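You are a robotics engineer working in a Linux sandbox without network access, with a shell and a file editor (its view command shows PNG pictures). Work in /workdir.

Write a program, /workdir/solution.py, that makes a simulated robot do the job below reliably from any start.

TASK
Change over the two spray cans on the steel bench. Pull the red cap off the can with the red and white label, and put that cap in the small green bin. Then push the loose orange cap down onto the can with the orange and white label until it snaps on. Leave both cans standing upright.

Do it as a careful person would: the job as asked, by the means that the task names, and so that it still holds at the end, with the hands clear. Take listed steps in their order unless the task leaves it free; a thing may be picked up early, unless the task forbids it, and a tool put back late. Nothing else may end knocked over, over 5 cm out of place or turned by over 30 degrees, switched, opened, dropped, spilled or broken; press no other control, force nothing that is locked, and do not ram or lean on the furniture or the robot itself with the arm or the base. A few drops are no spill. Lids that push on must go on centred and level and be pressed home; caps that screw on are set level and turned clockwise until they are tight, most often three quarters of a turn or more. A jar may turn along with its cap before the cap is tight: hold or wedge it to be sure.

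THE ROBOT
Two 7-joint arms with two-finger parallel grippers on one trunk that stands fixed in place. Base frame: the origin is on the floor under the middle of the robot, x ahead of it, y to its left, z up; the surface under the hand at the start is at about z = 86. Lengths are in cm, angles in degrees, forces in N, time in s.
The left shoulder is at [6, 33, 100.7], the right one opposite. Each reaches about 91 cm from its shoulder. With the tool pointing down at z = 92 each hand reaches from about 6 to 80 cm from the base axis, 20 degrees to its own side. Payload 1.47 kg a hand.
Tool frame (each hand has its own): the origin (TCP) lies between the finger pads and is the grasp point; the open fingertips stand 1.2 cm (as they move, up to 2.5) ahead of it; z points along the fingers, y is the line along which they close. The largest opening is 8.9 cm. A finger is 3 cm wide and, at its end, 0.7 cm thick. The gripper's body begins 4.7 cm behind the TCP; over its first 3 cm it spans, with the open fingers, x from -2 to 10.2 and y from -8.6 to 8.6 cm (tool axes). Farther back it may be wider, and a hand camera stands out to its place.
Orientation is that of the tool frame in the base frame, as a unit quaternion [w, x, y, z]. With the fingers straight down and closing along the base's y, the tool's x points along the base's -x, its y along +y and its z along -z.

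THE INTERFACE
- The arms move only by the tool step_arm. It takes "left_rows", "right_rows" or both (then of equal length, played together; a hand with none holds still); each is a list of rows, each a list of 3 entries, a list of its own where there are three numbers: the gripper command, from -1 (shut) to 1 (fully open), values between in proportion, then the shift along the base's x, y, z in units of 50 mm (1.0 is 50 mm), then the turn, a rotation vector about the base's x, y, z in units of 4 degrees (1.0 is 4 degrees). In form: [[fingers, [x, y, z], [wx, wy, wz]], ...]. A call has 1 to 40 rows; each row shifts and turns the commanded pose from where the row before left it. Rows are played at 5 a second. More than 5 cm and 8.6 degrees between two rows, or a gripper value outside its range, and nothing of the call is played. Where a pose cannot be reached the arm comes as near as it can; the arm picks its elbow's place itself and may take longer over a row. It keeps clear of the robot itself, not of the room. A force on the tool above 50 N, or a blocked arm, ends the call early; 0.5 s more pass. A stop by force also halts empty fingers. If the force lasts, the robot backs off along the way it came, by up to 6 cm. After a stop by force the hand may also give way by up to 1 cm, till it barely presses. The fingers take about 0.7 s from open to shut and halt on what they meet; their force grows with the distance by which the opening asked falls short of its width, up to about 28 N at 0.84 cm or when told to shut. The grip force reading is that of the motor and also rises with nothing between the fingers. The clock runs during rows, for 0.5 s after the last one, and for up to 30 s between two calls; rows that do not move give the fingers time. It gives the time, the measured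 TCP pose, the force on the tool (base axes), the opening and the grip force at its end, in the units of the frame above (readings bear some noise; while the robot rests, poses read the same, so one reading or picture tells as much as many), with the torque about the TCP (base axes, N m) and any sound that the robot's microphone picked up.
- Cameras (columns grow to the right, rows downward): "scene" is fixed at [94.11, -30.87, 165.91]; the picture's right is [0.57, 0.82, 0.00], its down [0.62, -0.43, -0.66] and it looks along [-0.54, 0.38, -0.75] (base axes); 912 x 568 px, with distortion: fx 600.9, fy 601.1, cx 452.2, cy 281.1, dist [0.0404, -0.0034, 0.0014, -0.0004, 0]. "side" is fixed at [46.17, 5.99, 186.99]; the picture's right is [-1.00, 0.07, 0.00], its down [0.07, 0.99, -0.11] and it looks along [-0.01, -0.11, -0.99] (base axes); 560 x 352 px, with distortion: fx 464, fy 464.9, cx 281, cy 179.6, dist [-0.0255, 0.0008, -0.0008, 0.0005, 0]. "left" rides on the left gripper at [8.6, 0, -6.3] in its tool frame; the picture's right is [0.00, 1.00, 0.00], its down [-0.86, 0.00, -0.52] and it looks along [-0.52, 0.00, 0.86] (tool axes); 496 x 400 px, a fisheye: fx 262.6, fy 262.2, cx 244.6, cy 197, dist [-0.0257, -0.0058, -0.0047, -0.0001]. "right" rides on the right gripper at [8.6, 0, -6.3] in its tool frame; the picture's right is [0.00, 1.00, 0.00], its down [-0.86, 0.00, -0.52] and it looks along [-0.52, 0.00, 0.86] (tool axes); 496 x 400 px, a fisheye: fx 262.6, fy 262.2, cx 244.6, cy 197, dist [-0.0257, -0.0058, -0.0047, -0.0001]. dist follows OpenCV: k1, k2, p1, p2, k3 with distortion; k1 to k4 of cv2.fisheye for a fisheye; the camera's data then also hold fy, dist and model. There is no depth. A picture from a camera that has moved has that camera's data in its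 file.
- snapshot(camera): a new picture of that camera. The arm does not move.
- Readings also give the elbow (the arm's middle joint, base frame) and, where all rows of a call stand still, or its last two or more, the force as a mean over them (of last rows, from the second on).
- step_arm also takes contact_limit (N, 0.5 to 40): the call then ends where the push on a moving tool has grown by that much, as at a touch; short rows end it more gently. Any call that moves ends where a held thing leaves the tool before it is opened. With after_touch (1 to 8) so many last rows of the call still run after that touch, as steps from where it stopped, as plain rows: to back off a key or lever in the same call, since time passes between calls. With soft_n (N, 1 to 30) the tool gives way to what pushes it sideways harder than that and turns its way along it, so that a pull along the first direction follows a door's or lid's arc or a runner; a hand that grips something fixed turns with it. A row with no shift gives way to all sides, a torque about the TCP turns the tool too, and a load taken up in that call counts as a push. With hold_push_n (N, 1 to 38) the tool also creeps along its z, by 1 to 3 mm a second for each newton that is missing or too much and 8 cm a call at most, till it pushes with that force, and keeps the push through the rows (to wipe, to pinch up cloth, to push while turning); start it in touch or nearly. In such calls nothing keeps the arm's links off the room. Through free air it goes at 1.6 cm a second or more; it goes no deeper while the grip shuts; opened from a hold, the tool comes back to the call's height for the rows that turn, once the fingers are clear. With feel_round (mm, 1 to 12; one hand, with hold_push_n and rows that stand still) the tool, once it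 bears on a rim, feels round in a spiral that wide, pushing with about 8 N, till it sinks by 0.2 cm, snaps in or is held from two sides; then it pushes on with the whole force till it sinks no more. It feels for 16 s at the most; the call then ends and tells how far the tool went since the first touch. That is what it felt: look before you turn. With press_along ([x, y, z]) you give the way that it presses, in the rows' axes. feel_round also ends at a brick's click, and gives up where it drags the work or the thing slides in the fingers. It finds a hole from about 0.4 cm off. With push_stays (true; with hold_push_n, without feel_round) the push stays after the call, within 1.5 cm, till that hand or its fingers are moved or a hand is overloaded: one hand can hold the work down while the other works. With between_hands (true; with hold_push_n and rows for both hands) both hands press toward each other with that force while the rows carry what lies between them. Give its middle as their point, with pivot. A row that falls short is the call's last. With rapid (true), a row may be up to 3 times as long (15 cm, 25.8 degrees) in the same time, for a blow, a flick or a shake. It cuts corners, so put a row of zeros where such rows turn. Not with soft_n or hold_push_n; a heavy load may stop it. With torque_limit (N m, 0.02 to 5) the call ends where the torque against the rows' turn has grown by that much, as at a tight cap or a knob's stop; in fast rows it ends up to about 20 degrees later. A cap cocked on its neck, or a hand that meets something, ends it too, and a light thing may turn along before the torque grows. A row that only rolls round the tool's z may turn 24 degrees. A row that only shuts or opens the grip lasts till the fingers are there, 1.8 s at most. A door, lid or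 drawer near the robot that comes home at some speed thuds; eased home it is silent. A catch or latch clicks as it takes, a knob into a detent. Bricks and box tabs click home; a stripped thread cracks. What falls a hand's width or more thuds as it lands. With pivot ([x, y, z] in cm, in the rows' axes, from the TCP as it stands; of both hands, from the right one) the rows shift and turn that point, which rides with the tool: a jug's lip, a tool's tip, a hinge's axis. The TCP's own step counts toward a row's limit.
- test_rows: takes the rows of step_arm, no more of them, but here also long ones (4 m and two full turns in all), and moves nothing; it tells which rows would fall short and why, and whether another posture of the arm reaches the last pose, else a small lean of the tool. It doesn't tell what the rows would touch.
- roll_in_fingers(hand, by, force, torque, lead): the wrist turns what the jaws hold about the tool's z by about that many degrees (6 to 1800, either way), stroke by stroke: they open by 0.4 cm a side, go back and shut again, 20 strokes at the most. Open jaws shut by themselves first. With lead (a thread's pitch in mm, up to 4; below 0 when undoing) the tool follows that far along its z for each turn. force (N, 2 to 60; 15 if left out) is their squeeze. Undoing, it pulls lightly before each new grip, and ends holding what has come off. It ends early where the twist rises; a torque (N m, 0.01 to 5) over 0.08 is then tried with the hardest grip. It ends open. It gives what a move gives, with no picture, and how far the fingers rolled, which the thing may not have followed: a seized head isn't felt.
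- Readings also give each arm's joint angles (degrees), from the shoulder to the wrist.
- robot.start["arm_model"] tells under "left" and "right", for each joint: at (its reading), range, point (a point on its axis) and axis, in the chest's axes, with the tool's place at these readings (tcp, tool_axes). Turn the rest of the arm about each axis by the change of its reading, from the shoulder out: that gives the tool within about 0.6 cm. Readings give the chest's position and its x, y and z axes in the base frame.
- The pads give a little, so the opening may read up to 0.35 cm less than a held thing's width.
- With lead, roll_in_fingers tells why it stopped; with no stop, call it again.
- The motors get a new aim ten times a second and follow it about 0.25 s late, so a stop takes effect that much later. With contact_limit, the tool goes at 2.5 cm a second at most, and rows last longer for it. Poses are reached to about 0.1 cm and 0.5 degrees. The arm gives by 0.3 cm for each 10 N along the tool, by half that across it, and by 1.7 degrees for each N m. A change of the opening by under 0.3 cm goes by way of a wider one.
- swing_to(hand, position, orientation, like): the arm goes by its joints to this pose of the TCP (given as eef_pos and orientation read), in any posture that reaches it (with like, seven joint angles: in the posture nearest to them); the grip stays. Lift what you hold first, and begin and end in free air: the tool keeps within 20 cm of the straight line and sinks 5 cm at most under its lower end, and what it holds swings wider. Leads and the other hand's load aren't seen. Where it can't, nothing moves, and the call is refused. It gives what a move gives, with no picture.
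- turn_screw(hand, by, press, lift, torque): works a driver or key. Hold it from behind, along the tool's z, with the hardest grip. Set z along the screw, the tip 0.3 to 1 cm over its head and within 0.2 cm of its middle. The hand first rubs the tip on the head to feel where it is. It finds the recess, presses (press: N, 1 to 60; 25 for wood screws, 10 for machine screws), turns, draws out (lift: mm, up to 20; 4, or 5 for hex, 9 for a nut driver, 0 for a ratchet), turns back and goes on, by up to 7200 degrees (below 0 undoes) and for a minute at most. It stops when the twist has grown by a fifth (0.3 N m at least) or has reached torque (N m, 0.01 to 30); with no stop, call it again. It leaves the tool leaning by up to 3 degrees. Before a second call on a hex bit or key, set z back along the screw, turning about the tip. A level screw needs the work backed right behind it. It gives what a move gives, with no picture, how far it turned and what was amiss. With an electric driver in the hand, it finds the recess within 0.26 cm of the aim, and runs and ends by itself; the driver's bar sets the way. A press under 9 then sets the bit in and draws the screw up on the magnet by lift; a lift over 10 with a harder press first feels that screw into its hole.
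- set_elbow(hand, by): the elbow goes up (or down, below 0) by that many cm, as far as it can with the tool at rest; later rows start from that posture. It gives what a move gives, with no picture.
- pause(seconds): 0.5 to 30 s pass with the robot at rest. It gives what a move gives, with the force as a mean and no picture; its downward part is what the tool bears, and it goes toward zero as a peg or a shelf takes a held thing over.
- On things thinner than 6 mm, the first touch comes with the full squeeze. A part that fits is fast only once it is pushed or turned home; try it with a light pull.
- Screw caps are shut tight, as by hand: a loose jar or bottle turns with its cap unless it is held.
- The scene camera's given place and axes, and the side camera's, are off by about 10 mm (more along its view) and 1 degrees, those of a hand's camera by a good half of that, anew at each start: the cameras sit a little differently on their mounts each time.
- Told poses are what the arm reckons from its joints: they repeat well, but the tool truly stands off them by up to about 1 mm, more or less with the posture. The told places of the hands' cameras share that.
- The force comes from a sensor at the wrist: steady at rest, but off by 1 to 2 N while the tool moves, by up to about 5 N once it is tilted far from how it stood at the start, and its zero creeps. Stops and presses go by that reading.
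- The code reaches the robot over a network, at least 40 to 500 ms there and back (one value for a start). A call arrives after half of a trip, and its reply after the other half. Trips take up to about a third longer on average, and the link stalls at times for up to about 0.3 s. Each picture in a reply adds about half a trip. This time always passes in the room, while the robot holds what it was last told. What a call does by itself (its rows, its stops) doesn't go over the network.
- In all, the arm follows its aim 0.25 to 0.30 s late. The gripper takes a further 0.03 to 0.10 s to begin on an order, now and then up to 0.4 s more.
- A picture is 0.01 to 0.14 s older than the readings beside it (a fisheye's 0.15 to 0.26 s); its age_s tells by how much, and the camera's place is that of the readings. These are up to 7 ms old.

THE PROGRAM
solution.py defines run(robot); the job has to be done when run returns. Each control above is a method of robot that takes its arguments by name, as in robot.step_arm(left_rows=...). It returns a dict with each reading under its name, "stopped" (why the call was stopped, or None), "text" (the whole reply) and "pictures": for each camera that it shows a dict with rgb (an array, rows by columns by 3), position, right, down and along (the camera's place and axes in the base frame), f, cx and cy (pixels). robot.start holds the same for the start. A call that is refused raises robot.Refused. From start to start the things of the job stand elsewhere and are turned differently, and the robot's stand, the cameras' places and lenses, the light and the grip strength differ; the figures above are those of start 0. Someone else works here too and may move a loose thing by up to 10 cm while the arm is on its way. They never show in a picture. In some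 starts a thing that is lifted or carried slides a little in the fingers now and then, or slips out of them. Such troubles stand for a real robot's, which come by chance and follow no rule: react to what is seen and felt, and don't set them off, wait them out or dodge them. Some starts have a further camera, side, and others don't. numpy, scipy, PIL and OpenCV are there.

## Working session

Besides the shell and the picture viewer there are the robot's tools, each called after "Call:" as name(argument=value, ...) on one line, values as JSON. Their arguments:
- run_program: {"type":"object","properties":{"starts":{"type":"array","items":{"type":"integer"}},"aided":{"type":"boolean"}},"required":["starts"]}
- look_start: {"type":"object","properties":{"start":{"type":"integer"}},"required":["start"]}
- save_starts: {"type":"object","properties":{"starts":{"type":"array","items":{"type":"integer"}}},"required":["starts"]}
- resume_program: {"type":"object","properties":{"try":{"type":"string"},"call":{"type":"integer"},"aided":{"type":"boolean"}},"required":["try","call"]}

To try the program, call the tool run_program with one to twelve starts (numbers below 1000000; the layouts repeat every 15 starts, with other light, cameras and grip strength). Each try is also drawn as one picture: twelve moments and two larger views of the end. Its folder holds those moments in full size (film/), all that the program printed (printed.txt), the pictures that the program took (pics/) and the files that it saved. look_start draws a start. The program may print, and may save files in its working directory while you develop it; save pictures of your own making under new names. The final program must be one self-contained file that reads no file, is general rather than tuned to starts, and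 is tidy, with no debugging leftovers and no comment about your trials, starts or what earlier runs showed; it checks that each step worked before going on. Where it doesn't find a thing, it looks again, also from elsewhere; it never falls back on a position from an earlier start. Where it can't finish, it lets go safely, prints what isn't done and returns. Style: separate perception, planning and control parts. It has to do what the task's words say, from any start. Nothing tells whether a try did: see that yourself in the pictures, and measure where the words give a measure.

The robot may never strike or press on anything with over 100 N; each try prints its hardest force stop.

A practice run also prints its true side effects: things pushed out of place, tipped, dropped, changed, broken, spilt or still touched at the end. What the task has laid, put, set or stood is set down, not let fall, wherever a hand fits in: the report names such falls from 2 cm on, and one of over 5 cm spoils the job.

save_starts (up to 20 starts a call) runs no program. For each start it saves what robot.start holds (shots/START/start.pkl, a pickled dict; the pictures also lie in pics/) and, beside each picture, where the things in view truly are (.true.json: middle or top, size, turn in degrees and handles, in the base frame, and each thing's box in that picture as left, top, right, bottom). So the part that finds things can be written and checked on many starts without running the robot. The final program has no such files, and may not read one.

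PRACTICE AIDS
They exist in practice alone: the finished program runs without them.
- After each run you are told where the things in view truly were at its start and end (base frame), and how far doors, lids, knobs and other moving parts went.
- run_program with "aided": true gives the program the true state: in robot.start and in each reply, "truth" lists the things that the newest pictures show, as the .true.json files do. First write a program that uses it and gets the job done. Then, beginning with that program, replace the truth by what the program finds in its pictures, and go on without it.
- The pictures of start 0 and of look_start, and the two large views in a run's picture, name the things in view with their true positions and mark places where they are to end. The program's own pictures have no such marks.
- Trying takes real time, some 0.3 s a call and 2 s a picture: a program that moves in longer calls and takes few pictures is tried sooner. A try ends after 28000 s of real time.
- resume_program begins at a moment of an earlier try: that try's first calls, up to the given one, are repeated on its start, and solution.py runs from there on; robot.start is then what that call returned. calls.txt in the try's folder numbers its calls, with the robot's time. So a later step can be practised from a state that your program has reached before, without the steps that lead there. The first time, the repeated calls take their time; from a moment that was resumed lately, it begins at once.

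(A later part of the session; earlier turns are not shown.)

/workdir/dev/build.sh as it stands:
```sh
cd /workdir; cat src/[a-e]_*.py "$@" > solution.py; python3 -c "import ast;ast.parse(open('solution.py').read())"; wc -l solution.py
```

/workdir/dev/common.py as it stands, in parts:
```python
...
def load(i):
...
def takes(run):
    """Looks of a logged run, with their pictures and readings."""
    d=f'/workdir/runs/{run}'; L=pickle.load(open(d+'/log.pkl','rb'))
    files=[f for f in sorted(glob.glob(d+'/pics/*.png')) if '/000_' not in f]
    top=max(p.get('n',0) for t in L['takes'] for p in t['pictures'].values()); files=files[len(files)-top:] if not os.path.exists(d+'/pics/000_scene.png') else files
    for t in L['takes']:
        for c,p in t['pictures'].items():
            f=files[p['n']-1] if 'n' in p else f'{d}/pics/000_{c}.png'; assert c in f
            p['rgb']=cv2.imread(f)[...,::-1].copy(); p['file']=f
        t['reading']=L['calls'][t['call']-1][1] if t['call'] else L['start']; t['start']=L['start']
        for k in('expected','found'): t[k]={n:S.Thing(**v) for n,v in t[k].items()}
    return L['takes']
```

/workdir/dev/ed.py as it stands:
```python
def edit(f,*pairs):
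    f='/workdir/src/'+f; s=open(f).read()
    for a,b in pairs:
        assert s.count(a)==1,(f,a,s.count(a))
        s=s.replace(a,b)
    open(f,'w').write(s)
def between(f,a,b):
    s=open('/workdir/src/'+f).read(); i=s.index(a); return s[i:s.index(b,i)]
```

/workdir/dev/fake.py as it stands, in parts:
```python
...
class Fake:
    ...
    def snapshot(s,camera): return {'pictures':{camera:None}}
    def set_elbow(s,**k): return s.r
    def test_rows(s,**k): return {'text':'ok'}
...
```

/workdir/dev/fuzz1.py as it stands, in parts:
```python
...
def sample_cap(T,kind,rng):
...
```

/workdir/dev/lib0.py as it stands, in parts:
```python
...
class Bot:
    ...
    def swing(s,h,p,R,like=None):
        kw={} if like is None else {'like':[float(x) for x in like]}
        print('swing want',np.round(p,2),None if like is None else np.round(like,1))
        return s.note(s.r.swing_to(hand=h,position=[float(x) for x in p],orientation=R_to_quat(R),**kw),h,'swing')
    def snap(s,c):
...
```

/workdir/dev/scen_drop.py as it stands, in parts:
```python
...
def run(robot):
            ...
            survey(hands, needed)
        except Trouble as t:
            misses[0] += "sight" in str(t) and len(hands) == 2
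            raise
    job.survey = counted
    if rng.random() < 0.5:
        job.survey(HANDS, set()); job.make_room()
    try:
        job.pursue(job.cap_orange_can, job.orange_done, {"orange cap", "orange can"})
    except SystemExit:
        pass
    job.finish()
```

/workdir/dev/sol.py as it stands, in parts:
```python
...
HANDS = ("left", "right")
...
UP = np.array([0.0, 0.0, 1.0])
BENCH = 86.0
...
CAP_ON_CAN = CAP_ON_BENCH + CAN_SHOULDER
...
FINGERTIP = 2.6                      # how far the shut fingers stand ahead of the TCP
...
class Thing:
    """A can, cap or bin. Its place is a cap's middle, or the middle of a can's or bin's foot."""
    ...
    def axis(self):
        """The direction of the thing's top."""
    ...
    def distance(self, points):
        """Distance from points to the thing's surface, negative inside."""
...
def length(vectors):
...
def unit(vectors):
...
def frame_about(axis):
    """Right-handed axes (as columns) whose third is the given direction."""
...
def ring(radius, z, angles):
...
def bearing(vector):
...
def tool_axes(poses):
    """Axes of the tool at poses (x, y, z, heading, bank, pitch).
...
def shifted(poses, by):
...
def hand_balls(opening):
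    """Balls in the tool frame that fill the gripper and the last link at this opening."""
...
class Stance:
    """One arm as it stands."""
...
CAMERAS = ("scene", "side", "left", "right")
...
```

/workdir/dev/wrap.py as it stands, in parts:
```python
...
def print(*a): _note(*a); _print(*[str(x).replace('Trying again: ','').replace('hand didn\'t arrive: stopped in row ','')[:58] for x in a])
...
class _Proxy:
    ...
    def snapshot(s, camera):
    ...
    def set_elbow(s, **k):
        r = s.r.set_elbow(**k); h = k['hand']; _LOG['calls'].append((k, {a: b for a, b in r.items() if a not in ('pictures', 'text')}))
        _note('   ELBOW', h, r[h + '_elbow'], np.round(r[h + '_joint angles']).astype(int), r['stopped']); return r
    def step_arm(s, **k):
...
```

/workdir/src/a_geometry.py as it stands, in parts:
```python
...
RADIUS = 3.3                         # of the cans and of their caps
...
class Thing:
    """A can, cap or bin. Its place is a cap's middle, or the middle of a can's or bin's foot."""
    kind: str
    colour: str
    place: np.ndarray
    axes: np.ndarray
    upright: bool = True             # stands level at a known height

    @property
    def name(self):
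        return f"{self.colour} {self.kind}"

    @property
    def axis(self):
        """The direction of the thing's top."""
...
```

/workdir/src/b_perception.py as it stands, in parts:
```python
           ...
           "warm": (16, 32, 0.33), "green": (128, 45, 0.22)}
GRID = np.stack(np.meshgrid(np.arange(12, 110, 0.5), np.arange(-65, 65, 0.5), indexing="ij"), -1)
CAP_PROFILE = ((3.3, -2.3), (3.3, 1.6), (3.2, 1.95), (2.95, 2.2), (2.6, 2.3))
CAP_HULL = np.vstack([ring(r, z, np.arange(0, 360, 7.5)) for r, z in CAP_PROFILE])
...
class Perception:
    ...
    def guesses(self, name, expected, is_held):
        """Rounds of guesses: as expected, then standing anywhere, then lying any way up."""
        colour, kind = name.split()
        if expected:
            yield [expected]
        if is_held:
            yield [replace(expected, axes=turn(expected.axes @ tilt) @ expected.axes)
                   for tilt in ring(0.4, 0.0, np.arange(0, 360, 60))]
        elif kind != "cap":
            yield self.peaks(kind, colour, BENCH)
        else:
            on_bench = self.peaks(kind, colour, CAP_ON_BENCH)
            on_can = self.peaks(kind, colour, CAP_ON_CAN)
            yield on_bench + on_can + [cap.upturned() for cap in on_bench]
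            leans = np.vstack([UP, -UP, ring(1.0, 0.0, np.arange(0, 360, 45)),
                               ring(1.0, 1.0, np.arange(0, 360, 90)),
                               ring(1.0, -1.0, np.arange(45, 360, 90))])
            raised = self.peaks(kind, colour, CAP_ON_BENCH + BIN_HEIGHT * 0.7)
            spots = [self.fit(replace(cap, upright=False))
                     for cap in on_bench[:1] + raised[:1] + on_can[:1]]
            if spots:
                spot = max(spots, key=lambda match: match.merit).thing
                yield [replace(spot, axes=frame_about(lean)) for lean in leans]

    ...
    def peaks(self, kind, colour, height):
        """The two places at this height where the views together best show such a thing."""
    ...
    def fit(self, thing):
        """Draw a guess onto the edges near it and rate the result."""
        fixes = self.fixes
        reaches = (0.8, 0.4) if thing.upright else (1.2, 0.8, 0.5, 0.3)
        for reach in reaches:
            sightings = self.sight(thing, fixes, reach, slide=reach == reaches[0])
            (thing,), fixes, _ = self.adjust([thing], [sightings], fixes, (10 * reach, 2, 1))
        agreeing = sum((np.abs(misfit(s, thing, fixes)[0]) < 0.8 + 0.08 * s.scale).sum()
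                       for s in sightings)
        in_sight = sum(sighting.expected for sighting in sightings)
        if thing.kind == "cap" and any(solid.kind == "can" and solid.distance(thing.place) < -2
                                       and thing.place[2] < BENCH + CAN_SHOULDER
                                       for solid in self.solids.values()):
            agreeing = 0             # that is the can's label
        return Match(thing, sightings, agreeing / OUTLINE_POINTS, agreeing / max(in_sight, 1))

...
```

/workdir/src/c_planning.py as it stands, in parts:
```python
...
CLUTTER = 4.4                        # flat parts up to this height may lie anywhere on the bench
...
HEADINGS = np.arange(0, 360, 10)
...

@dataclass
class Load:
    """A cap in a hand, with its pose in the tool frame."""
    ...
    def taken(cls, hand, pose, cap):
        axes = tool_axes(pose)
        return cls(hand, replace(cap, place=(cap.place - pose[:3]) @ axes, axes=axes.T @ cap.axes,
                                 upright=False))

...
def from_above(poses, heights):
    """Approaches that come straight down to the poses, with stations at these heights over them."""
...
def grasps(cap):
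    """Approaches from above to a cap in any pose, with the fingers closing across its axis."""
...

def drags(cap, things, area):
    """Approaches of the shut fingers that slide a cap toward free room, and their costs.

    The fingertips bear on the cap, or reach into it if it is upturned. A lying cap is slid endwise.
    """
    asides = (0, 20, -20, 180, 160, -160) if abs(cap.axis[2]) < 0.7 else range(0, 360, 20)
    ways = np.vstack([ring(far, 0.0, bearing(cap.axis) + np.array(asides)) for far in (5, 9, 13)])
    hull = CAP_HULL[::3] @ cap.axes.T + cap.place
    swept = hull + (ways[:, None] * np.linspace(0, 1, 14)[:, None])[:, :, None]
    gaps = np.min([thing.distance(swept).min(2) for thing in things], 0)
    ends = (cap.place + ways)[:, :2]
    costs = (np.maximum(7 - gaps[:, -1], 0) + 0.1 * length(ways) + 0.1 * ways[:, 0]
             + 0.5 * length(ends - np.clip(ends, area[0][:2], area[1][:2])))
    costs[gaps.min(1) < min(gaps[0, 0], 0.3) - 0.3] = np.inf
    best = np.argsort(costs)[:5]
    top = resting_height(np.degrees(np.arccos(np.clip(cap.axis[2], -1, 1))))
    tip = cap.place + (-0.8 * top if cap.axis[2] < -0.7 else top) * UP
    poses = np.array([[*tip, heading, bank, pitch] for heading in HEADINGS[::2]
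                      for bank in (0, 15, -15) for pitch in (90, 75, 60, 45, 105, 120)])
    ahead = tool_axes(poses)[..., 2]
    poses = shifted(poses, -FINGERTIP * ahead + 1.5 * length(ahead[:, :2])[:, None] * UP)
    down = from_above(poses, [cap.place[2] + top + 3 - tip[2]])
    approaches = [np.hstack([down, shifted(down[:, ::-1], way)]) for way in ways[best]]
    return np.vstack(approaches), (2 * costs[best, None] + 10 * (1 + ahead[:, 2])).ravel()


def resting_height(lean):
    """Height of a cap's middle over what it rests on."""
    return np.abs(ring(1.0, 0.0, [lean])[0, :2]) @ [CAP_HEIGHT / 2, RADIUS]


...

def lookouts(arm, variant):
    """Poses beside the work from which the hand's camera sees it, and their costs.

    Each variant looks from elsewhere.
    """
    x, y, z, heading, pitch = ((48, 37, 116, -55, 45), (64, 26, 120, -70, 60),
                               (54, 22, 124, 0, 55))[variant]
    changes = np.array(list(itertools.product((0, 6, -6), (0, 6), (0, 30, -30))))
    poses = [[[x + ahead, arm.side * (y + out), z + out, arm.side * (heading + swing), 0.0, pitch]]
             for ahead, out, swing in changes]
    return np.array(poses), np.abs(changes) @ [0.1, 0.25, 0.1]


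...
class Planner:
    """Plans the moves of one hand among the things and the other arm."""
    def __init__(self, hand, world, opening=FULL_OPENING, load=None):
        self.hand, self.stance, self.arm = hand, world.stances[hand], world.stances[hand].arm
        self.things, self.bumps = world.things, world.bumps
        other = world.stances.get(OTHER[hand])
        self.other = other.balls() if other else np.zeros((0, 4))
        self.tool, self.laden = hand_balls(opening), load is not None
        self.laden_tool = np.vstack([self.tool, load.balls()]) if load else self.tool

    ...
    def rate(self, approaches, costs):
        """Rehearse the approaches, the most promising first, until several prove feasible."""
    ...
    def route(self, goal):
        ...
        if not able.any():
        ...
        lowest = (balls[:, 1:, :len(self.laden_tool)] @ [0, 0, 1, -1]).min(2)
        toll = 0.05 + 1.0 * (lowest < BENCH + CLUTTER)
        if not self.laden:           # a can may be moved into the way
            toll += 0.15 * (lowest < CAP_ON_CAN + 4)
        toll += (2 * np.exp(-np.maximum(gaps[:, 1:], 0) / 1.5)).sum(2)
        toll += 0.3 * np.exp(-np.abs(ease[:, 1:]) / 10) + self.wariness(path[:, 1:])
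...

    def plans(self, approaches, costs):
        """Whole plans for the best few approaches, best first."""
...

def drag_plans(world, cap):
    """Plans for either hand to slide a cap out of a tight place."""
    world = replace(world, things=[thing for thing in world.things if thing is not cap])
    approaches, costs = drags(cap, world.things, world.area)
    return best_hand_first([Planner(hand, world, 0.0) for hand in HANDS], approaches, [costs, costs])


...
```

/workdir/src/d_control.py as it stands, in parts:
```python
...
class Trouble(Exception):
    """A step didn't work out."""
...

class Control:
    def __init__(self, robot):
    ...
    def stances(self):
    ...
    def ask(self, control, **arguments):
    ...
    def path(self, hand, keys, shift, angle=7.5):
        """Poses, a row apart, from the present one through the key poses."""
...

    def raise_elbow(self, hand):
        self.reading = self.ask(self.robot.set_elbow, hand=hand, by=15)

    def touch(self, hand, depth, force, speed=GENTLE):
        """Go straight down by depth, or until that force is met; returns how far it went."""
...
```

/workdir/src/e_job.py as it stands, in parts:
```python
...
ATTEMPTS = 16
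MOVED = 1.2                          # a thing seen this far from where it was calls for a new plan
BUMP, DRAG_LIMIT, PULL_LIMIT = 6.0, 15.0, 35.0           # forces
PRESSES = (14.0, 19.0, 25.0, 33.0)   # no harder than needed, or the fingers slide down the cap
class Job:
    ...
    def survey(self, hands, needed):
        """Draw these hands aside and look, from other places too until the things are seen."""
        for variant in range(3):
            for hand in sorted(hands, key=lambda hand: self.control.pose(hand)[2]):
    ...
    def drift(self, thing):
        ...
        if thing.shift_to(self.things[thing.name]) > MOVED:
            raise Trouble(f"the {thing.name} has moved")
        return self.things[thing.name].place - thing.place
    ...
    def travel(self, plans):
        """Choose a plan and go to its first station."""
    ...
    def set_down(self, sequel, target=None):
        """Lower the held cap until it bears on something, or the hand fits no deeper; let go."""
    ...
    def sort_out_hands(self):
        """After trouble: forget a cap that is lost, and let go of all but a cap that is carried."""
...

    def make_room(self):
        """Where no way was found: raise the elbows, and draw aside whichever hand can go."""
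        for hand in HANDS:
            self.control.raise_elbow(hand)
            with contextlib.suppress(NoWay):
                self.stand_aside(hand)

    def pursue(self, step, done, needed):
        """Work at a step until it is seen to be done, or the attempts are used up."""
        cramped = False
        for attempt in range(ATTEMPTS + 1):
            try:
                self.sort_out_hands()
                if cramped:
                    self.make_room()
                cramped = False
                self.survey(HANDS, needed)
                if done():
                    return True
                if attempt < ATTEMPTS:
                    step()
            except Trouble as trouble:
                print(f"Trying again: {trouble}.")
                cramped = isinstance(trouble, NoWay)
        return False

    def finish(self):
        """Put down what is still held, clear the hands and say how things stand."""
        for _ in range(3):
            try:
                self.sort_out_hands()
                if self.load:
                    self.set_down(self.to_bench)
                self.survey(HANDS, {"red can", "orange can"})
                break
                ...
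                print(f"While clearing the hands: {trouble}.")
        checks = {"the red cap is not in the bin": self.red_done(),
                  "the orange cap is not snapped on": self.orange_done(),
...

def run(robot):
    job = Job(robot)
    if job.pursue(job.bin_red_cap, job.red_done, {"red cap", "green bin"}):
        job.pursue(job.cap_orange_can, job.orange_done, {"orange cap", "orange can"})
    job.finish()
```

View /workdir/dev/v.png

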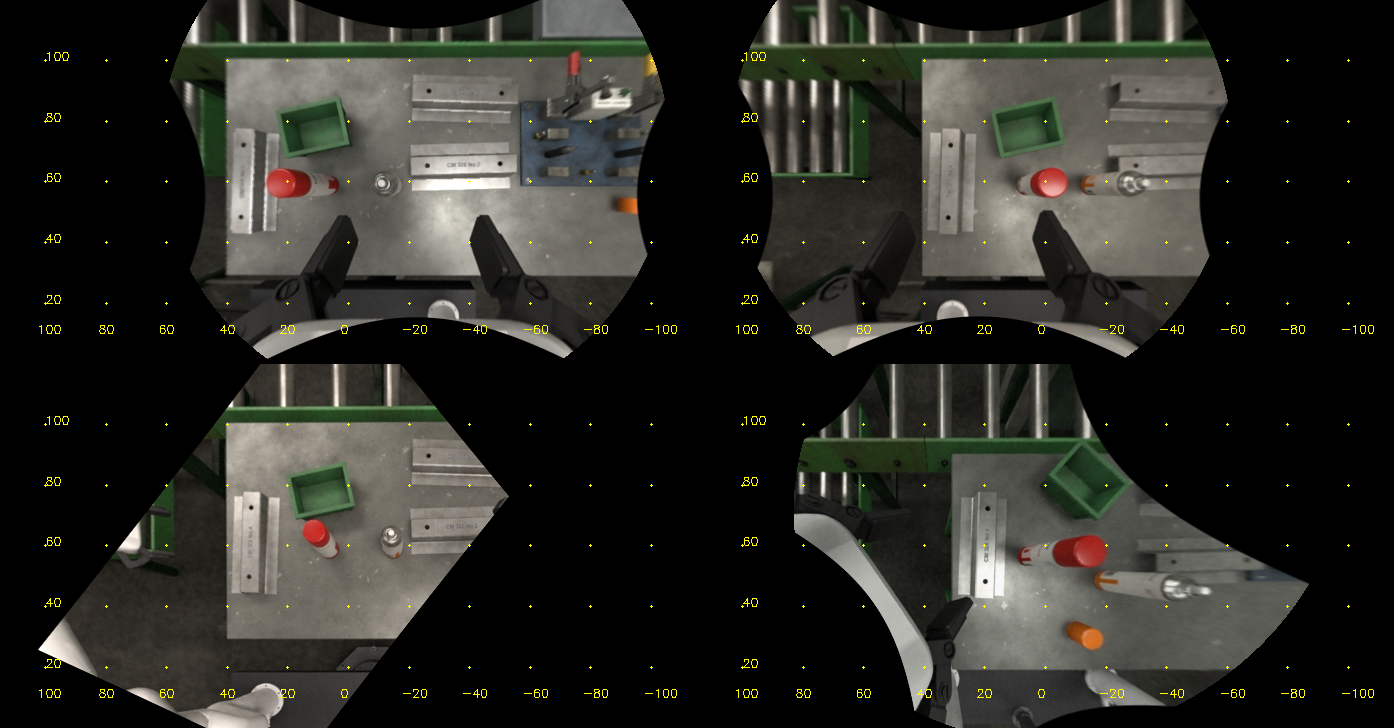

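```bash
cd /workdir && python3 - <<'E'
import sys; sys.path.insert(0,'dev')
from ed import *
edit('b_perception.py',("np.arange(-65, 65, 0.5), indexing","np.arange(-110, 110, 0.5), indexing"))
edit('c_planning.py',
(between('c_planning.py','def drags(','def resting_height'),'''def ways_out(cap, things, area):
    """The best few shifts that bring a cap into free room within that area, each with its cost."""
    ways = np.vstack([ring(far, 0.0, bearing(cap.axis) + HEADINGS[::2]) for far in (5, 9, 13)])
    hull = CAP_HULL[::3] @ cap.axes.T + cap.place
    swept = hull + (ways[:, None] * np.linspace(0, 1, 14)[:, None])[:, :, None]
    gaps = np.min([thing.distance(swept).min(2) for thing in things], 0)
    squeeze = np.maximum(min(gaps[0, 0], 0.3) - gaps.min(1), 0)
    ends = (cap.place + ways)[:, :2]
    costs = (2 * np.maximum(7 - gaps[:, -1], 0) + 0.2 * length(ways) + 0.1 * ways[:, 0]
             + length(ends - np.clip(ends, area[0][:2], area[1][:2])) + 10 * squeeze)
    return [(ways[i], costs[i]) for i in np.argsort(costs) if squeeze[i] < 0.8][:10]


def slides(cap, things, area):
    """Approaches of the shut fingers that slide a cap toward free room, and their costs.

    The fingertips push it from behind, or else bear on it, or reach into it if it is upturned.
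    """
    poses = np.array([[0, 0, 0, heading, bank, pitch] for heading in HEADINGS[::2]
                      for bank in (0, 15, -15) for pitch in (90, 75, 60, 45, 105, 120)])
    ahead = tool_axes(poses)[..., 2]
    poses = shifted(poses, -FINGERTIP * ahead + 1.5 * length(ahead[:, :2])[:, None] * UP)
    top = resting_height(np.degrees(np.arccos(np.clip(cap.axis[2], -1, 1))))
    upturned = cap.axis[2] < -0.7
    approaches, costs = [np.zeros((0, 4, 6))], [np.zeros(0)]
    for way, cost in ways_out(cap, things, area):
        behind = np.r_[cap.place[:2], BENCH + 2.8] - 6 * unit(way)
        over = cap.place + (-0.8 * top if upturned else top) * UP
        slippery = 0 if upturned else 8 + 20 * np.cross(unit(way), cap.axis)[2] ** 2
        for tip, stroke, doubt in ((behind, way + 2 * unit(way), 0), (over, way, slippery)):
            down = from_above(shifted(poses, tip), [cap.place[2] + top + 3 - tip[2]])
            approaches.append(np.hstack([down, shifted(down[:, ::-1], stroke)]))
            costs.append(cost + doubt + 10 * (1 + ahead[:, 2]))
    return np.vstack(approaches), np.concatenate(costs)


'''),
('''def drag_plans(''','''def slide_plans('''),("= drags(cap,","= slides(cap,"),
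("""                               (54, 22, 124, 0, 55))[variant]""","""                               (54, 22, 124, 0, 55), (44, 60, 124, 40, 55))[variant]"""),
('''@dataclass
class World:''','''def ways_up(stance):
    """Poses high over the things with the tool turned as it is, and their costs."""
    pose = stance.pose
    inward = (stance.arm.tcp - pose[:3]) * [1, 1, 0]
    shifts = np.array([share * inward + (BENCH + height - pose[2]) * UP
                       for share in (0, 0.3, 0.6, -0.3) for height in (30, 36)])
    return np.array([[shifted(pose, shift)] for shift in shifts]), 0.1 * length(shifts)


@dataclass
class World:'''),
("""        toll = 0.05 + 1.0 * (lowest < BENCH + CLUTTER)
        if not self.laden:           # a can may be moved into the way
            toll += 0.15 * (lowest < CAP_ON_CAN + 4)
""","""        toll = 0.05 + 1.0 * (lowest < BENCH + CLUTTER)
        # Tall things may stand far out to the side, and a can may be moved into the way.
        toll += (lowest < CAP_ON_CAN + 4) * (0.5 * (np.abs(path[:, 1:, 1]) > 45) + 0.15 * self.empty)
"""),
("self.tool, self.laden = hand_balls(opening), load is not None","self.tool, self.empty = hand_balls(opening), load is None"))
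edit('d_control.py',
(between('d_control.py','    def raise_elbow','    def touch'),'''    def swing_home(self, hand):
        """Bring the arm, by its joints, back to the posture that it had at the start."""
        start = self.robot.start
        self.reading = self.ask(self.robot.swing_to, hand=hand, position=start[f"{hand}_eef_pos"],
                                orientation=start[f"{hand}_orientation"],
                                like=start[f"{hand}_joint angles"])

'''))
edit('e_job.py',
(between('e_job.py','    def make_room','        checks = {'),'''    def make_room(self):
        """Where no way was found: lift each hand that can go, and give its arm a fresh posture."""
        for hand in sorted(HANDS, key=lambda hand: -self.control.pose(hand)[2]):
            with contextlib.suppress(Trouble):
                planner = self.planner(hand)
                self.travel(planner.plans(*ways_up(planner.stance)))
                self.control.swing_home(hand)

    def pursue(self, step, done, needed, attempts):
        """Work at a step until it is seen to be done, or the attempts are used up."""
        cramped = False
        for attempt in range(attempts + 1):
            try:
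                self.sort_out_hands()
                if cramped:
                    self.make_room()
                cramped = False
                self.survey(HANDS, needed)
                if done():
                    return True
                if attempt < attempts:
                    step()
            except Trouble as trouble:
                print(f"Setback: {trouble}.")
                cramped = isinstance(trouble, NoWay)
        return False

    def finish(self):
        """Put down what is still held, clear the hands and say how things stand."""
        self.pursue(lambda: self.set_down(self.to_bench), lambda: not self.load, set(), 3)
        if not self.seen >= {"red can", "orange can"}:
            with contextlib.suppress(Trouble):
                self.survey(HANDS, {"red can", "orange can"})
'''),
("drag_plans(","slide_plans("),
("""{"red cap", "green bin"}):""","""{"red cap", "green bin"}, ATTEMPTS):"""),
("""{"orange cap", "orange can"})""","""{"orange cap", "orange can"}, ATTEMPTS)"""))
s=open('src/e_job.py').read().replace('DRAG_LIMIT','SLIDE_LIMIT').replace("35.0           # forces","35.0          # forces"); open('src/e_job.py','w').write(s)
for f in('wrap.py','fuzz2.py','scen_drop.py','scen_drag.py','scen_flip.py'):
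    s=open('dev/'+f).read().replace('Trying again: ','Setback: ').replace('DRAG_LIMIT','SLIDE_LIMIT').replace('"orange can"})','"orange can"}, ATTEMPTS)')
    if f=='wrap.py': s=s.replace('set_elbow','swing_to').replace("'   ELBOW', h, r[h + '_elbow']","'   SWING', h, r[h + '_eef_pos']")
    open('dev/'+f,'w').write(s)
s=open('dev/fake.py').read().replace("    def set_elbow(s,**k): return s.r","""    def swing_to(s,hand,position,orientation,like):
        s.r={**s.r,hand+'_eef_pos':position,hand+'_orientation':orientation,hand+'_joint angles':like}; return s.r"""); open('dev/fake.py','w').write(s)
E
cd dev; cat > fuzz3.py <<'E'
from fuzz1 import *
C=Counter()
for i in range(15):
    st,T=load(i); sts=stances(st); things=[T[n] for n in('red can','orange can','green bin')]
    for h in S.HANDS:
        a,c,J=S.Planner(h,S.World({h:sts[h]},things,[],None)).rate(*S.lookouts(sts[h].arm,0)); sts[h]=S.Stance(sts[h].arm,a[0,0],J[0],8.9)
    pl=np.array([t.place for t in T.values()]); area=pl.min(0),pl.max(0)
    caps=[sample_cap(T,kind,rng) for kind in('side','side','side','up','down')]
    if i==5: caps.append(S.Thing('cap','orange',np.array([60.1,2.1,89.3]),S.frame_about(np.array([-.63,-.77,0])),False))
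    for cap in caps:
        W=S.World(sts,things+[cap],[],area); A=S.grasps(cap); C['n']+=1
        if any(len(S.Planner(h,W).rate(A,np.zeros(len(A)))[0]) for h in S.HANDS): C['grasp']+=1; continue
        t0=time.time(); p=next(S.slide_plans(W,cap),None)
        kind='none' if p is None else 'push' if S.length((p.stations[1,:3]-cap.place)[:2])>3.5 else 'top'; C[kind]+=1
        if kind=='none' or cap is caps[-1] and i==5: print(i,kind,cap.place,cap.axis,[float(t.distance(cap.place).round(1)) for t in things],len(S.ways_out(cap,things,area)),f'{time.time()-t0:.0f}s')
print(C)
E
python3 fuzz3.py 1
```

```text
5 top [60.1  2.1 89.3] [-0.63 -0.77  0.  ] [6.3, 3.7, 22.9] 10 3s
10 none [75.31 -9.38 88.3 ] [-0. -0. -1.] [18.0, 3.5, 9.0] 10 1s
13 none [93.21  9.27 88.3 ] [-0. -0. -1.] [21.1, 18.3, 3.8] 10 0s
Counter({'n': 76, 'grasp': 46, 'push': 20, 'top': 8, 'none': 2})
```

```bash
cd /workdir && python3 - <<'E'
import sys; sys.path.insert(0,'dev')
from ed import *
edit('c_planning.py',
(between('c_planning.py','def lookouts(','    changes = '),'''def lookouts(arm, variant):
    """Poses near one of the places from which a hand's camera sees the bench, and their costs."""
    x, y, z, heading, pitch = LOOKOUTS[variant]
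'''),
("DICE =","""# Places to look from, for the left hand (x, y, z, heading, pitch); the right one mirrors them.
LOOKOUTS = ((48, 37, 116, -55, 45), (64, 26, 120, -70, 60), (54, 22, 124, 0, 55),
            (44, 60, 124, 40, 55))
DICE ="""))
edit('e_job.py',("for variant in range(3):","for variant in range(len(LOOKOUTS)):"))
open('dev/scen_resume.py','w').write('''

def run(robot):
    home = {"left": ([36.3, 15, 122], [65.8, -18.4, -25.2, 90.2, -8.1, 106.4, -140.4]), "right": ([36.3, -15, 122], [65.4, -20.1, -24.7, 92.5, -8.6, 105.7, -140.3])}
    robot.start["pictures"] = {c: robot.snapshot(camera=c)["pictures"][c] for c in CAMERAS}
    job = Job(robot)
    job.control.reading = dict(robot.start)
    for h in HANDS:
        robot.start[h + "_eef_pos"], robot.start[h + "_joint angles"] = home[h]; robot.start[h + "_orientation"] = [0, 0, 1, 0]
    job.first_places["orange cap"] = np.array([41.0, 0, 88])
    job.pursue(job.cap_orange_can, job.orange_done, {"orange cap", "orange can"}, 8)
    job.finish()
''')
E
bash dev/build.sh dev/scen_resume.py dev/wrap.py; grep -n -m1 ' 50\.1' runs/019_start20/calls.txt; grep -n ' 11[789]\.' runs/019_start24/calls.txt;  grep -n -m1 ' 151\.5' runs/019_start29/calls.txt; head -3 runs/019_start29/calls.txt
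```

```text
1720 solution.py
49:49 50.1 s step_arm
117:117 117.7 s step_arm
118:118 119.2 s step_arm
118:118 151.5 s step_arm
1 1.2 s test_rows
2 6.5 s step_arm
3 7.0 s test_rows
```

Call:
resume_program(try="019_start20", call=49)

```text
start 20: the program ran to its end; ended at 272 s after 129 calls; force stops 0; side effects: none; picture: runs/020_start20/film.png
truly, at the start (base frame, cm): penetrating oil can middle [59.3, 11.7, 94.1], turned -40.0 degrees; lid middle [59.3, 11.7, 101.3], turned -40.0 degrees; small green bin middle [89.4, -3.9, 89.0], turned 83.0 degrees; brake cleaner can middle [58.7, -4.8, 94.1], turned 128.0 degrees; lid middle [42.0, 0.0, 88.3], turned -90.0 degrees
truly, at the end (base frame, cm): penetrating oil can middle [59.3, 11.7, 94.1], turned -40.0 degrees; lid middle [59.3, 11.7, 101.3], turned -40.0 degrees; small green bin middle [89.4, -3.9, 89.0], turned 83.0 degrees; brake cleaner can middle [58.7, -4.8, 94.1], turned 128.0 degrees; steel cross member middle [65.0, -36.5, 87.9], turned -89.0 degrees; lid middle [58.7, -4.8, 101.3], turned 55.0 degrees; part sensor plunger middle [74.2, -60.0, 90.5], slid to -0.0 (shut 0.0, open 0.6); steel cross member middle [86.1, 31.0, 87.9], turned -2.0 degrees
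truly, parts that move: part sensor plunger slides from 0 (shut) to 6 (open) mm: -0 at the start, -0 to -0 on the way, -0 at the end; red jig clamp arm turns from -3 (shut) to 91 (open) degrees: 88 at the start, 88 to 88 on the way, 88 at the end
the orange cap had to be slid free.
the orange cap had to be slid free.
the orange cap had to be slid free.
the orange cap had to be slid free.
Not done: the red cap is not in the bin.
```

Call:
resume_program(try="019_start24", call=118)

```text
start 24: the program ran to its end; ended at 458 s after 298 calls; force stops 0; side effects: degreaser/cap on the floor; picture: runs/021_start24/film.png
truly, at the start (base frame, cm): penetrating oil can middle [37.0, 17.0, 94.1], turned -90.0 degrees; lid middle [37.0, 17.0, 101.3], turned -90.0 degrees; small green bin middle [63.0, 7.1, 89.0], turned -30.0 degrees; brake cleaner can middle [56.1, -8.5, 94.1], turned 89.0 degrees; lid middle [42.0, 5.0, 88.3], turned -90.0 degrees; steel cross member middle [57.0, 36.0, 87.9], turned -2.0 degrees
truly, at the end (base frame, cm): penetrating oil can middle [37.0, 17.0, 94.1], turned -90.0 degrees; lid middle [37.0, 17.0, 101.3], turned -90.0 degrees; small green bin middle [63.0, 7.1, 89.0], turned -30.0 degrees; brake cleaner can middle [56.1, -8.5, 94.1], turned 89.0 degrees; red jig clamp arm middle [81.1, -59.5, 99.4], turned to 88.0 degrees (shut -3.0, open 91.0); yellow jig clamp arm middle [81.1, -80.5, 99.4], turned to 88.0 degrees (shut -3.0, open 91.0)
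truly, parts that move: red jig clamp arm turns from -3 (shut) to 91 (open) degrees: 88 at the start, 88 to 88 on the way, 88 at the end; part sensor plunger slides from 0 (shut) to 6 (open) mm: -0 at the start, -0 to -0 on the way, -0 at the end; yellow jig clamp arm turns from -3 (shut) to 91 (open) degrees: 88 at the start, 88 to 88 on the way, 88 at the end
no clear way was found.
the right 18 (right hand): the held thing left the tool; t
not in sight: the orange cap.
not in sight: the orange cap.
not in sight: the orange cap.
not in sight: the orange cap.
not in sight: the orange cap.
not in sight: the orange cap.
not in sight: the orange cap.
Not done: the red cap is not in the bin; the orange cap is
```

Call:
resume_program(try="019_start29", call=118)

```text
start 29: the program ran to its end; ended at 428 s after 164 calls; force stops 0; side effects: none; picture: runs/022_start29/film.png
truly, at the start (base frame, cm): penetrating oil can middle [58.9, 6.5, 94.1], turned 50.0 degrees; lid middle [58.9, 6.5, 101.3], turned 50.0 degrees; small green bin middle [75.5, 7.9, 89.0], turned 102.0 degrees; brake cleaner can middle [58.9, -14.5, 94.1], turned 118.0 degrees; lid middle [42.0, 0.0, 88.3], turned -90.0 degrees
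truly, at the end (base frame, cm): penetrating oil can middle [58.9, 6.5, 94.1], turned 50.0 degrees; lid middle [58.9, 6.5, 101.3], turned 50.0 degrees; small green bin middle [75.5, 7.9, 89.0], turned 102.0 degrees; brake cleaner can middle [58.9, -14.5, 94.1], turned 118.0 degrees; steel cross member middle [60.1, 31.0, 87.9], turned -2.0 degrees; steel cross member middle [65.0, -36.5, 87.9], turned -88.0 degrees; lid middle [55.9, -60.8, 89.2], turned -98.0 degrees; part sensor plunger middle [74.2, -60.0, 90.5], slid to -0.0 (shut 0.0, open 0.6); red jig clamp arm middle [81.1, -64.5, 99.4], turned to 88.0 degrees (shut -3.0, open 91.0); steel cross member middle [87.0, -37.0, 87.9], turned -92.0 degrees
truly, parts that move: part sensor plunger slides from 0 (shut) to 6 (open) mm: -0 at the start, -0 to -0 on the way, -0 at the end; red jig clamp arm turns from -3 (shut) to 91 (open) degrees: 88 at the start, 88 to 88 on the way, 88 at the end; yellow jig clamp arm turns from -3 (shut) to 91 (open) degrees: 88 at the start, 88 to 88 on the way, 88 at the end; yellow jig clamp turns from 0 (shut) to 88 (open) degrees: 88 at the start, 88 to 88 on the way, 88 at the end; red jig clamp turns from 0 (shut) to 88 (open) degrees: 88 at the start, 88 to 88 on the way, 88 at the end
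the orange cap had to be slid free.
the orange cap has moved.
the orange cap has moved.
no clear way was found.
the orange cap has moved.
the orange cap has moved.
no clear way was found.
the orange cap has moved.
Not done: the red cap is not in the bin; the orange cap is
```

```bash
cd /workdir && cat > dev/f.sh <<'E'
sed 's/| rcap[^|]*//; s/| gbin.*//; s/| rcan.*//; s/limNone//; s/F \[[^]]*\]//; s/J \[[^]]*\]//; s/  */ /g' /workdir/runs/$1/detail.txt | grep -v ' n3 ' | cut -c1-${2:-100}
E
bash dev/f.sh 020_start20 | grep -E 'LOOK|lim15' | head -16; echo; bash dev/f.sh 021_start24 | head -24; echo; bash dev/f.sh 022_start29 | head -52
```

```text
 LOOK0 2.0s | ocap [60.1 2.3 87.8] ax[ 0.62 0.78 -0.06] 
 LOOK1 0.4s | ocap [60.2 2.7 89.1] ax[-0.63 -0.77 0.01] 
 LOOK2 0.3s | ocap [60.3 2.3 89.2] ax[-0.64 -0.77 -0.03] 
 t80.3 l n40 lim15.0 [ 47.9 4.9 94.7 -60.4 15.2 75. ] w 0.0 
 t82.1 l n6 lim15.0 [ 46.4 5.2 94.7 -60.2 15.2 74.9] w 0.0 
 LOOK3 1.2s | ocap [57.9 4.4 89.2] ax[-0.53 -0.85 0.04] 
 LOOK4 0.3s | ocap [57.9 4.1 89.1] ax[-0.53 -0.85 0.01] 
 t122.2 l n40 lim15.0 [ 46. 0.6 95. -119.9 15.2 104.7] w 0.0 
 t124.0 l n6 lim15.0 [ 44.7 0.2 94.9 -119.8 15.2 104.6] w 0.0 
 LOOK5 0.3s | ocap [56.8 5.3 89.2] ax[-0.46 -0.89 0. ] 
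 LOOK6 0.3s | ocap [56.8 5.4 89.1] ax[-0.47 -0.88 0.01] 
 t165.4 l n40 lim15.0 [ 47. -2.9 95.1 -160.1 -0.3 119.9] w 0.0 
 t167.2 l n6 lim15.0 [ 45.8 -4. 95.1 -160.1 -0.3 119.9] w 0.0 
 LOOK7 0.2s | ocap [59.5 4.8 89.2] ax[-0.42 -0.91 0.04] 
 LOOK8 0.4s | ocap [59.6 4.8 89.2] ax[-0.43 -0.9 0.01] 
 t205.8 l n40 lim15.0 [ 47.6 -0.6 95.1 -140. 15.1 120.1] w 0.0 

 LOOK0 1.4s | ocap [36.5 -6.5 89. ] ax[ 0.95 -0.32 0.02] 
Setback: no clear way was found.
 t123.1 r n5 [ 54. -43. 122.1 54.8 0.1 45.1] w 8.88 
 SWING right [36.23, -14.97, 122.06] [ 62 -19 -23 92 -8 106 -141] None
 t128.3 l n11 [ 35.9 -0.5 116.1 -20. 0.2 39.8] w 8.88 
 SWING left [36.3, 15.01, 122.06] [ 63 -19 -23 92 -8 106 -141] None
 t138.1 r n22 [ 53.9 -36.9 115.9 55. -0.4 45. ] w 8.88 
 t143.5 l n22 [ 53.9 37.1 116. -55. -0.2 45.4] w 8.88 
 LOOK1 0.2s | ocap [36.5 -7. 89.2] ax[ 0.95 -0.32 0.02] 
 t153.5 r n22 [ 36.5 -7. 100.2 160.8 0.1 90.1] w 8.88 
 LOOK2 0.2s | ocap [36.5 -6.8 89.2] ax[ 0.95 -0.32 -0.01] 
 t157.4 r n6 lim6.0 [ 36.5 -6.9 94.6 161.4 0.1 90.1] w 8.88 
 LOOK3 0.2s | ocap [36.5 -6.8 89.2] ax[ 0.95 -0.32 -0.01] 
 t161.2 r n6 lim6.0 [ 36.5 -6.9 89.2 160.8 -0.1 89.6] w 8.88 
 LOOK4 1.0s | ocap [36.5 -6.8 89.2] ax[ 0.95 -0.33 0. ] 
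 t166.7 r n8 [ 36.5 -6.9 97.5 160.8 -0.2 89.7] w 6.48 
 LOOK5 0.2s | ocap [36.6 -6.7 97.5] ax[ 0.94 -0.33 -0.02] 
 t173.2 r n24 [ 48.3 -7.9 116.8 160.5 -0. 143.7] w 0.0 {'stopped': 'stopped in row 18 (right hand): 
Setback: the right hand didn't arrive: stopped in row 18 (right hand): the held thing left the tool;
 t178.9 r n23 [ 54. -37.1 116.2 55. 0.1 45.1] w 0.0 
 LOOK6 0.8s 
 t185.1 l n9 [ 64. 25.9 120. -70. 0.2 59.8] w 8.88 
 t187.8 r n9 [ 64. -26. 120. 69.8 -0. 60. ] w 8.88 
 LOOK7 0.4s 

 LOOK0 1.6s 
 LOOK1 0.3s 
 t161.5 r n9 [ 64.1 -26.1 120. 70.2 0.3 59.7] w 8.87 
 t164.8 l n9 [ 64. 26. 120. -70. 0. 59.9] w 8.87 
 LOOK2 0.9s 
 t171.3 l n12 [ 54. 22. 124. 0.2 -0.1 55.1] w 8.87 
 t175.2 r n12 [ 53.9 -22. 124.1 -0. -0.1 54.8] w 8.87 
 LOOK3 1.0s 
 t182.9 l n17 [ 49.9 60. 124. 39.9 -0. 55.2] w 8.87 
 t187.6 r n16 [ 50. -60. 123.9 -40.2 0.3 55.3] w 8.87 
 LOOK4 0.8s | ocap [ 52.5 -90.9 86.3] ax[ 1. -0.05 0.03] 
 t203.1 r n18 [ 53. -95.7 95.6 -79.8 -0.1 59.9] w 0.0 
 LOOK5 0.7s 
 t210.0 r n17 lim3.0 [ 53. -95.7 90.8 -79.8 -0.1 59.9] w 0.0 
 t218.9 r n40 lim15.0 [ 51.4 -84. 90.7 -79.8 -0.1 59.9] w 0.0 
 t222.1 r n12 lim15.0 [ 51. -80.6 90.7 -79.8 -0.1 59.9] w 0.0 
 t226.4 r n17 [ 51. -80.7 95.5 -79.8 -0.1 59.9] w 0.0 
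Setback: the orange cap had to be slid free.
 t233.5 r n28 [ 54. -43. 122. 54.9 0. 44.9] w 0.0 
 t242.5 l n27 [ 53.9 42.9 122.1 -85. 0.4 44.9] w 8.87 
 LOOK6 0.9s | ocap [ 56.2 -62.2 86.9] ax[ 0.99 -0.07 0.15] 
 t259.7 r n16 [ 56.8 -68.1 96.1 40.2 0.1 90.1] w 0.0 
 LOOK7 0.8s | ocap [ 55.8 -60.9 89.3] ax[ 0.99 -0.13 0.04] 
Setback: the orange cap has moved.
 t267.2 r n17 [ 54.1 -37. 116. 54.9 -0. 45.1] w 0.0 
 LOOK8 0.8s | ocap [ 56. -62. 88.] ax[ 0.99 -0.14 -0.01] 
 t281.2 r n18 [ 56. -62. 99. -7.9 0. 89.8] w 8.87 
 LOOK9 0.2s | ocap [ 55.7 -60.8 89.3] ax[ 0.99 -0.14 0.05] 
Setback: the orange cap has moved.
 t288.4 r n18 [ 53.9 -37. 116.1 55.1 -0.2 45. ] w 8.87 
 LOOK10 0.8s | ocap [ 56.5 -69.4 74.4] ax[-0.13 -0.93 0.35] 
Setback: no clear way was found.
 t299.6 l n5 [ 53.9 42.9 122. -85. 0.3 44.8] w 8.87 
 SWING left [36.29, 15.0, 121.96] [ 64 -19 -24 92 -8 106 -141] None
 t304.8 r n5 [ 53.9 -37. 116. 55.1 -0.2 45. ] w 8.87 
 SWING right [36.3, -14.96, 122.02] [ 63 -19 -24 91 -8 106 -141] None
 t312.9 l n22 [ 53.9 37. 116. -55.1 -0.4 45.1] w 8.87 
 t318.8 r n22 [ 53.9 -37. 116.1 55. 0. 44.9] w 8.87 
 LOOK11 0.8s | ocap [ 55.7 -61.7 88.7] ax[-0.99 0.15 0. ] 
 t330.1 r n16 [ 55. -61.7 100.7 -8.3 0.2 52.3] w 8.87 
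 LOOK12 0.2s | ocap [ 55.3 -60.7 89. ] ax[-0.98 0.13 0.14] 
Setback: the orange cap has moved.
 t337.8 r n21 [ 54. -37. 116. 54.8 -0.2 44.6] w 8.87 
 LOOK13 0.8s | ocap [ 55.8 -61.6 89.1] ax[-0.99 0.12 -0.02] 
 t349.9 r n19 [ 55.1 -61.4 101.1 -6.7 0.2 52. ] w 8.87 
 LOOK14 0.2s | ocap [ 55.5 -60.7 88.7] ax[-0.99 0.14 -0.05] 
 t355.4 r n7 lim6.0 [ 54.8 -60.7 95.2 -6.7 -0. 52.1] w 8.87 
 LOOK15 0.2s | ocap [ 55.5 -60.8 88.9] ax[-0.99 0.14 -0.09] 
 t360.9 r n6 lim6.0 [ 54.7 -60.7 89.8 -6.6 -0.3 52.4] w 8.87 
 LOOK16 0.7s | ocap [ 55.5 -60.7 89.2] ax[-0.98 0.14 -0.13] 
Setback: the orange cap has moved.
 t368.4 r n18 [ 48. -37. 116.1 54.5 0.3 44.8] w 8.87 
```

```bash
cd /workdir && python3 - <<'E'
import sys,re,glob; sys.path.insert(0,'dev')
from ed import *
edit('b_perception.py',
("""            leans = np.vstack([UP, -UP, ring(1.0, 0.0, np.arange(0, 360, 45)),
                               ring(1.0, 1.0, np.arange(0, 360, 90)),
""","""            level = ring(1.0, 0.0, np.arange(0, 360, 45))
            yield [replace(cap, axes=frame_about(lean))
                   for cap in self.peaks(kind, colour, BENCH + RADIUS)[:1] for lean in level]
            leans = np.vstack([UP, -UP, level, ring(1.0, 1.0, np.arange(0, 360, 90)),
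"""),
('"""Rounds of guesses: as expected, then standing anywhere, then lying any way up."""','"""Rounds of guesses: as expected, standing anywhere, on its side, then in any pose."""'),
("reaches = (0.8, 0.4) if thing.upright else (1.2, 0.8, 0.5, 0.3)","reaches = (0.8, 0.4) if thing.upright and abs(thing.axis[2]) > 0.5 else (1.2, 0.8, 0.5, 0.3)"))
edit('a_geometry.py',("upright: bool = True             # stands level at a known height","upright: bool = True             # rests squarely, at a known height"))
edit('c_planning.py',
("""    costs = (2 * np.maximum(7 - gaps[:, -1], 0) + 0.2 * length(ways) + 0.1 * ways[:, 0]
             + length(ends - np.clip(ends, area[0][:2], area[1][:2])) + 10 * squeeze)
""","""    rolling = np.cross(unit(ways), cap.axis)[:, 2] ** 2
    costs = (2 * np.maximum(7 - gaps[:, -1], 0) + 0.2 * length(ways) + 0.1 * ways[:, 0]
             + length(ends - np.clip(ends, area[0][:2], area[1][:2])) + 10 * squeeze + 20 * rolling)
"""),
("""        slippery = 0 if upturned else 8 + 20 * np.cross(unit(way), cap.axis)[2] ** 2
        for tip, stroke, doubt in ((behind, way + 2 * unit(way), 0), (over, way, slippery)):""",
"""        for tip, stroke, slips in ((behind, way + 2 * unit(way), False), (over, way, not upturned)):"""),
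("cost + doubt + 10","cost + 20 * slips + 10"))
edit('d_control.py',('''class Control:''','''class Moved(Trouble):
    """A thing is not where a plan took it to be."""


class Control:'''))
edit('e_job.py',
('raise Trouble(f"the {thing.name} has moved")','raise Moved(f"the {thing.name} is not where it was first seen")'),
("""        cramped = False
        for attempt in range(attempts + 1):
            try:
                self.sort_out_hands()
                if cramped:
                    self.make_room()
                cramped = False
                self.survey(HANDS, needed)
""","""        setback = None
        for attempt in range(attempts + 1):
            try:
                self.sort_out_hands()
                if isinstance(setback, NoWay):
                    self.make_room()
                self.survey(() if isinstance(setback, Moved) else HANDS, needed)
                setback = None
"""),
("cramped = isinstance(trouble, NoWay)","setback = trouble"))
for f in glob.glob('src/*.py'):
    s=open(f).read(); s=re.sub(r'\.upright\b','.settled',s).replace('upright=False','settled=False').replace('upright: bool','settled: bool'); open(f,'w').write(s)
for f in glob.glob('dev/*.py'):
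    s=open(f).read(); s=re.sub(r'\.upright\b','.settled',s).replace('upright=False','settled=False').replace("S.Thing(**v)","S.Thing(*v.values())").replace("t.settled and t.axis[2] > 0 ","t.settled and t.axis[2] > 0.5 "); open(f,'w').write(s)
E
grep -n upright src/*.py; cd dev; sed -i 's/tk\[:30\]/tk[:45]/' regress.py; (python3 regress.py 022_start29 019_start17 017_start4708 020_start20 > a.txt & sleep 2; python3 regress.py 019_start18 019_start22 015_start8 017_start4001 > b.txt; wait); cat a.txt b.txt
```

```text
src/c_planning.py:153:    A cap that can't be stood upright is laid on its side rather than on its top.
022_start29 20s  4ocap:3.5/2 6ocap:2.6/10 8ocap- 10ocap- 11ocap- 13ocap- 16ocap:0.2/7 18ocap:22.1/90 19ocap:0.8/178 21ocap- 22ocap-
019_start17 17s 
017_start4708 12s 
020_start20 9s  0ocap:1.6/176 9ocap:0.1/4
019_start18 15s 
019_start22 17s 
015_start8 10s  0ocap:0.2/179 4ocap:0.2/180 5ocap:0.0/180 6ocap:0.1/180 7ocap:0.1/180 8ocap:0.1/180 9ocap:0.1/180 10ocap:0.5/178 11ocap:0.5/180 12ocap:0.5/178 16ocap:0.3/179 17ocap:0.4/177 18ocap:0.5/176 19ocap:0.6/176 20ocap:0.6/177 21ocap:0.3/179 22ocap:0.4/178 23ocap:0.4/178
017_start4001 9s  8rcan+
```

```bash
cd /workdir/dev; python3 v4.py 022_start29 "orange cap" 8 18 19 | grep -E '^[0-9]|^   [0-9]' | cut -c1-90; python3 -c "
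import cv2; a=cv2.imread('v.png'); cv2.imwrite('v.png',cv2.resize(a,None,fx=.6,fy=.6))"
```

```text
8 [ 55.92 -61.19  89.3 ] [ 0.99 -0.13  0.  ] True 0.425 1.0
   3 17 17 [ 0.4  0.4  0.3  0.2  0.2  0.3  0.4  0.3  0.  -0.2 -0.   0.8  0.8  0.4  0.6  0.
18 [ 56.11 -61.63  89.3 ] [ 0.99 -0.1   0.  ] True 0.45 1.0
   3 18 18 [ 0.   0.1  0.3  0.3  0.1  0.1 -0.   0.   0.3  0.1  0.1 -0.  -0.   0.   0.1  0.
19 [ 55.84 -61.41  89.3 ] [ 0.99 -0.14  0.  ] True 0.475 1.0
   3 19 19 [ 0.2  0.3  0.2  0.   0.1  0.   0.   0.1 -0.2 -0.1  0.   0.   0.1 -0.1  0.1  0.
```

View /workdir/dev/v.png

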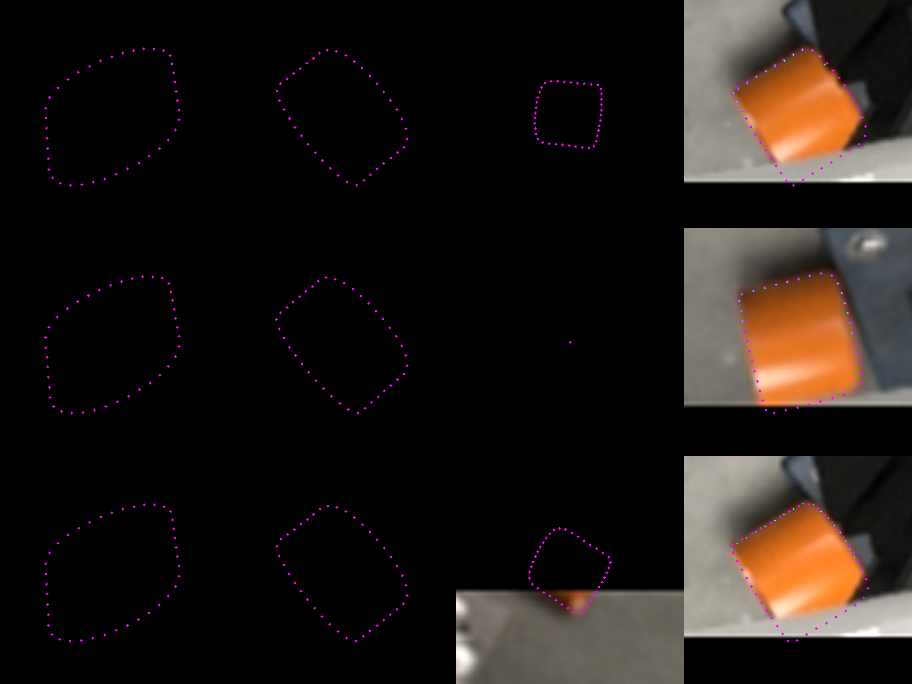

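```bash
cd /workdir && bash dev/build.sh dev/scen_resume.py dev/wrap.py
```

```text
1726 solution.py
```

Call:
resume_program(try="019_start29", call=118)

```text
start 29: the program ran to its end; ended at 343 s after 134 calls; force stops 0; side effects: none; picture: runs/023_start29/film.png
truly, at the start (base frame, cm): penetrating oil can middle [58.9, 6.5, 94.1], turned 50.0 degrees; lid middle [58.9, 6.5, 101.3], turned 50.0 degrees; small green bin middle [75.5, 7.9, 89.0], turned 102.0 degrees; brake cleaner can middle [58.9, -14.5, 94.1], turned 118.0 degrees; lid middle [42.0, 0.0, 88.3], turned -90.0 degrees
truly, at the end (base frame, cm): penetrating oil can middle [58.9, 6.5, 94.1], turned 50.0 degrees; lid middle [58.9, 6.5, 101.3], turned 50.0 degrees; small green bin middle [75.5, 7.9, 89.0], turned 102.0 degrees; brake cleaner can middle [58.9, -14.7, 94.1], turned 119.0 degrees; lid middle [58.9, -14.7, 101.3], turned 0.0 degrees; steel cross member middle [65.0, -36.5, 87.9], turned -88.0 degrees; steel cross member middle [60.1, 31.0, 87.9], turned -2.0 degrees; part sensor plunger middle [74.2, -60.0, 90.5], slid to -0.0 (shut 0.0, open 0.6)
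truly, parts that move: part sensor plunger slides from 0 (shut) to 6 (open) mm: -0 at the start, -0 to -0 on the way, -0 at the end; red jig clamp arm turns from -3 (shut) to 91 (open) degrees: 88 at the start, 88 to 88 on the way, 88 at the end; yellow jig clamp arm turns from -3 (shut) to 91 (open) degrees: 88 at the start, 88 to 88 on the way, 88 at the end; yellow jig clamp turns from 0 (shut) to 88 (open) degrees: 88 at the start, 88 to 88 on the way, 88 at the end; red jig clamp turns from 0 (shut) to 88 (open) degrees: 88 at the start, 88 to 88 on the way, 88 at the end
Not done: the red cap is not in the bin.
```

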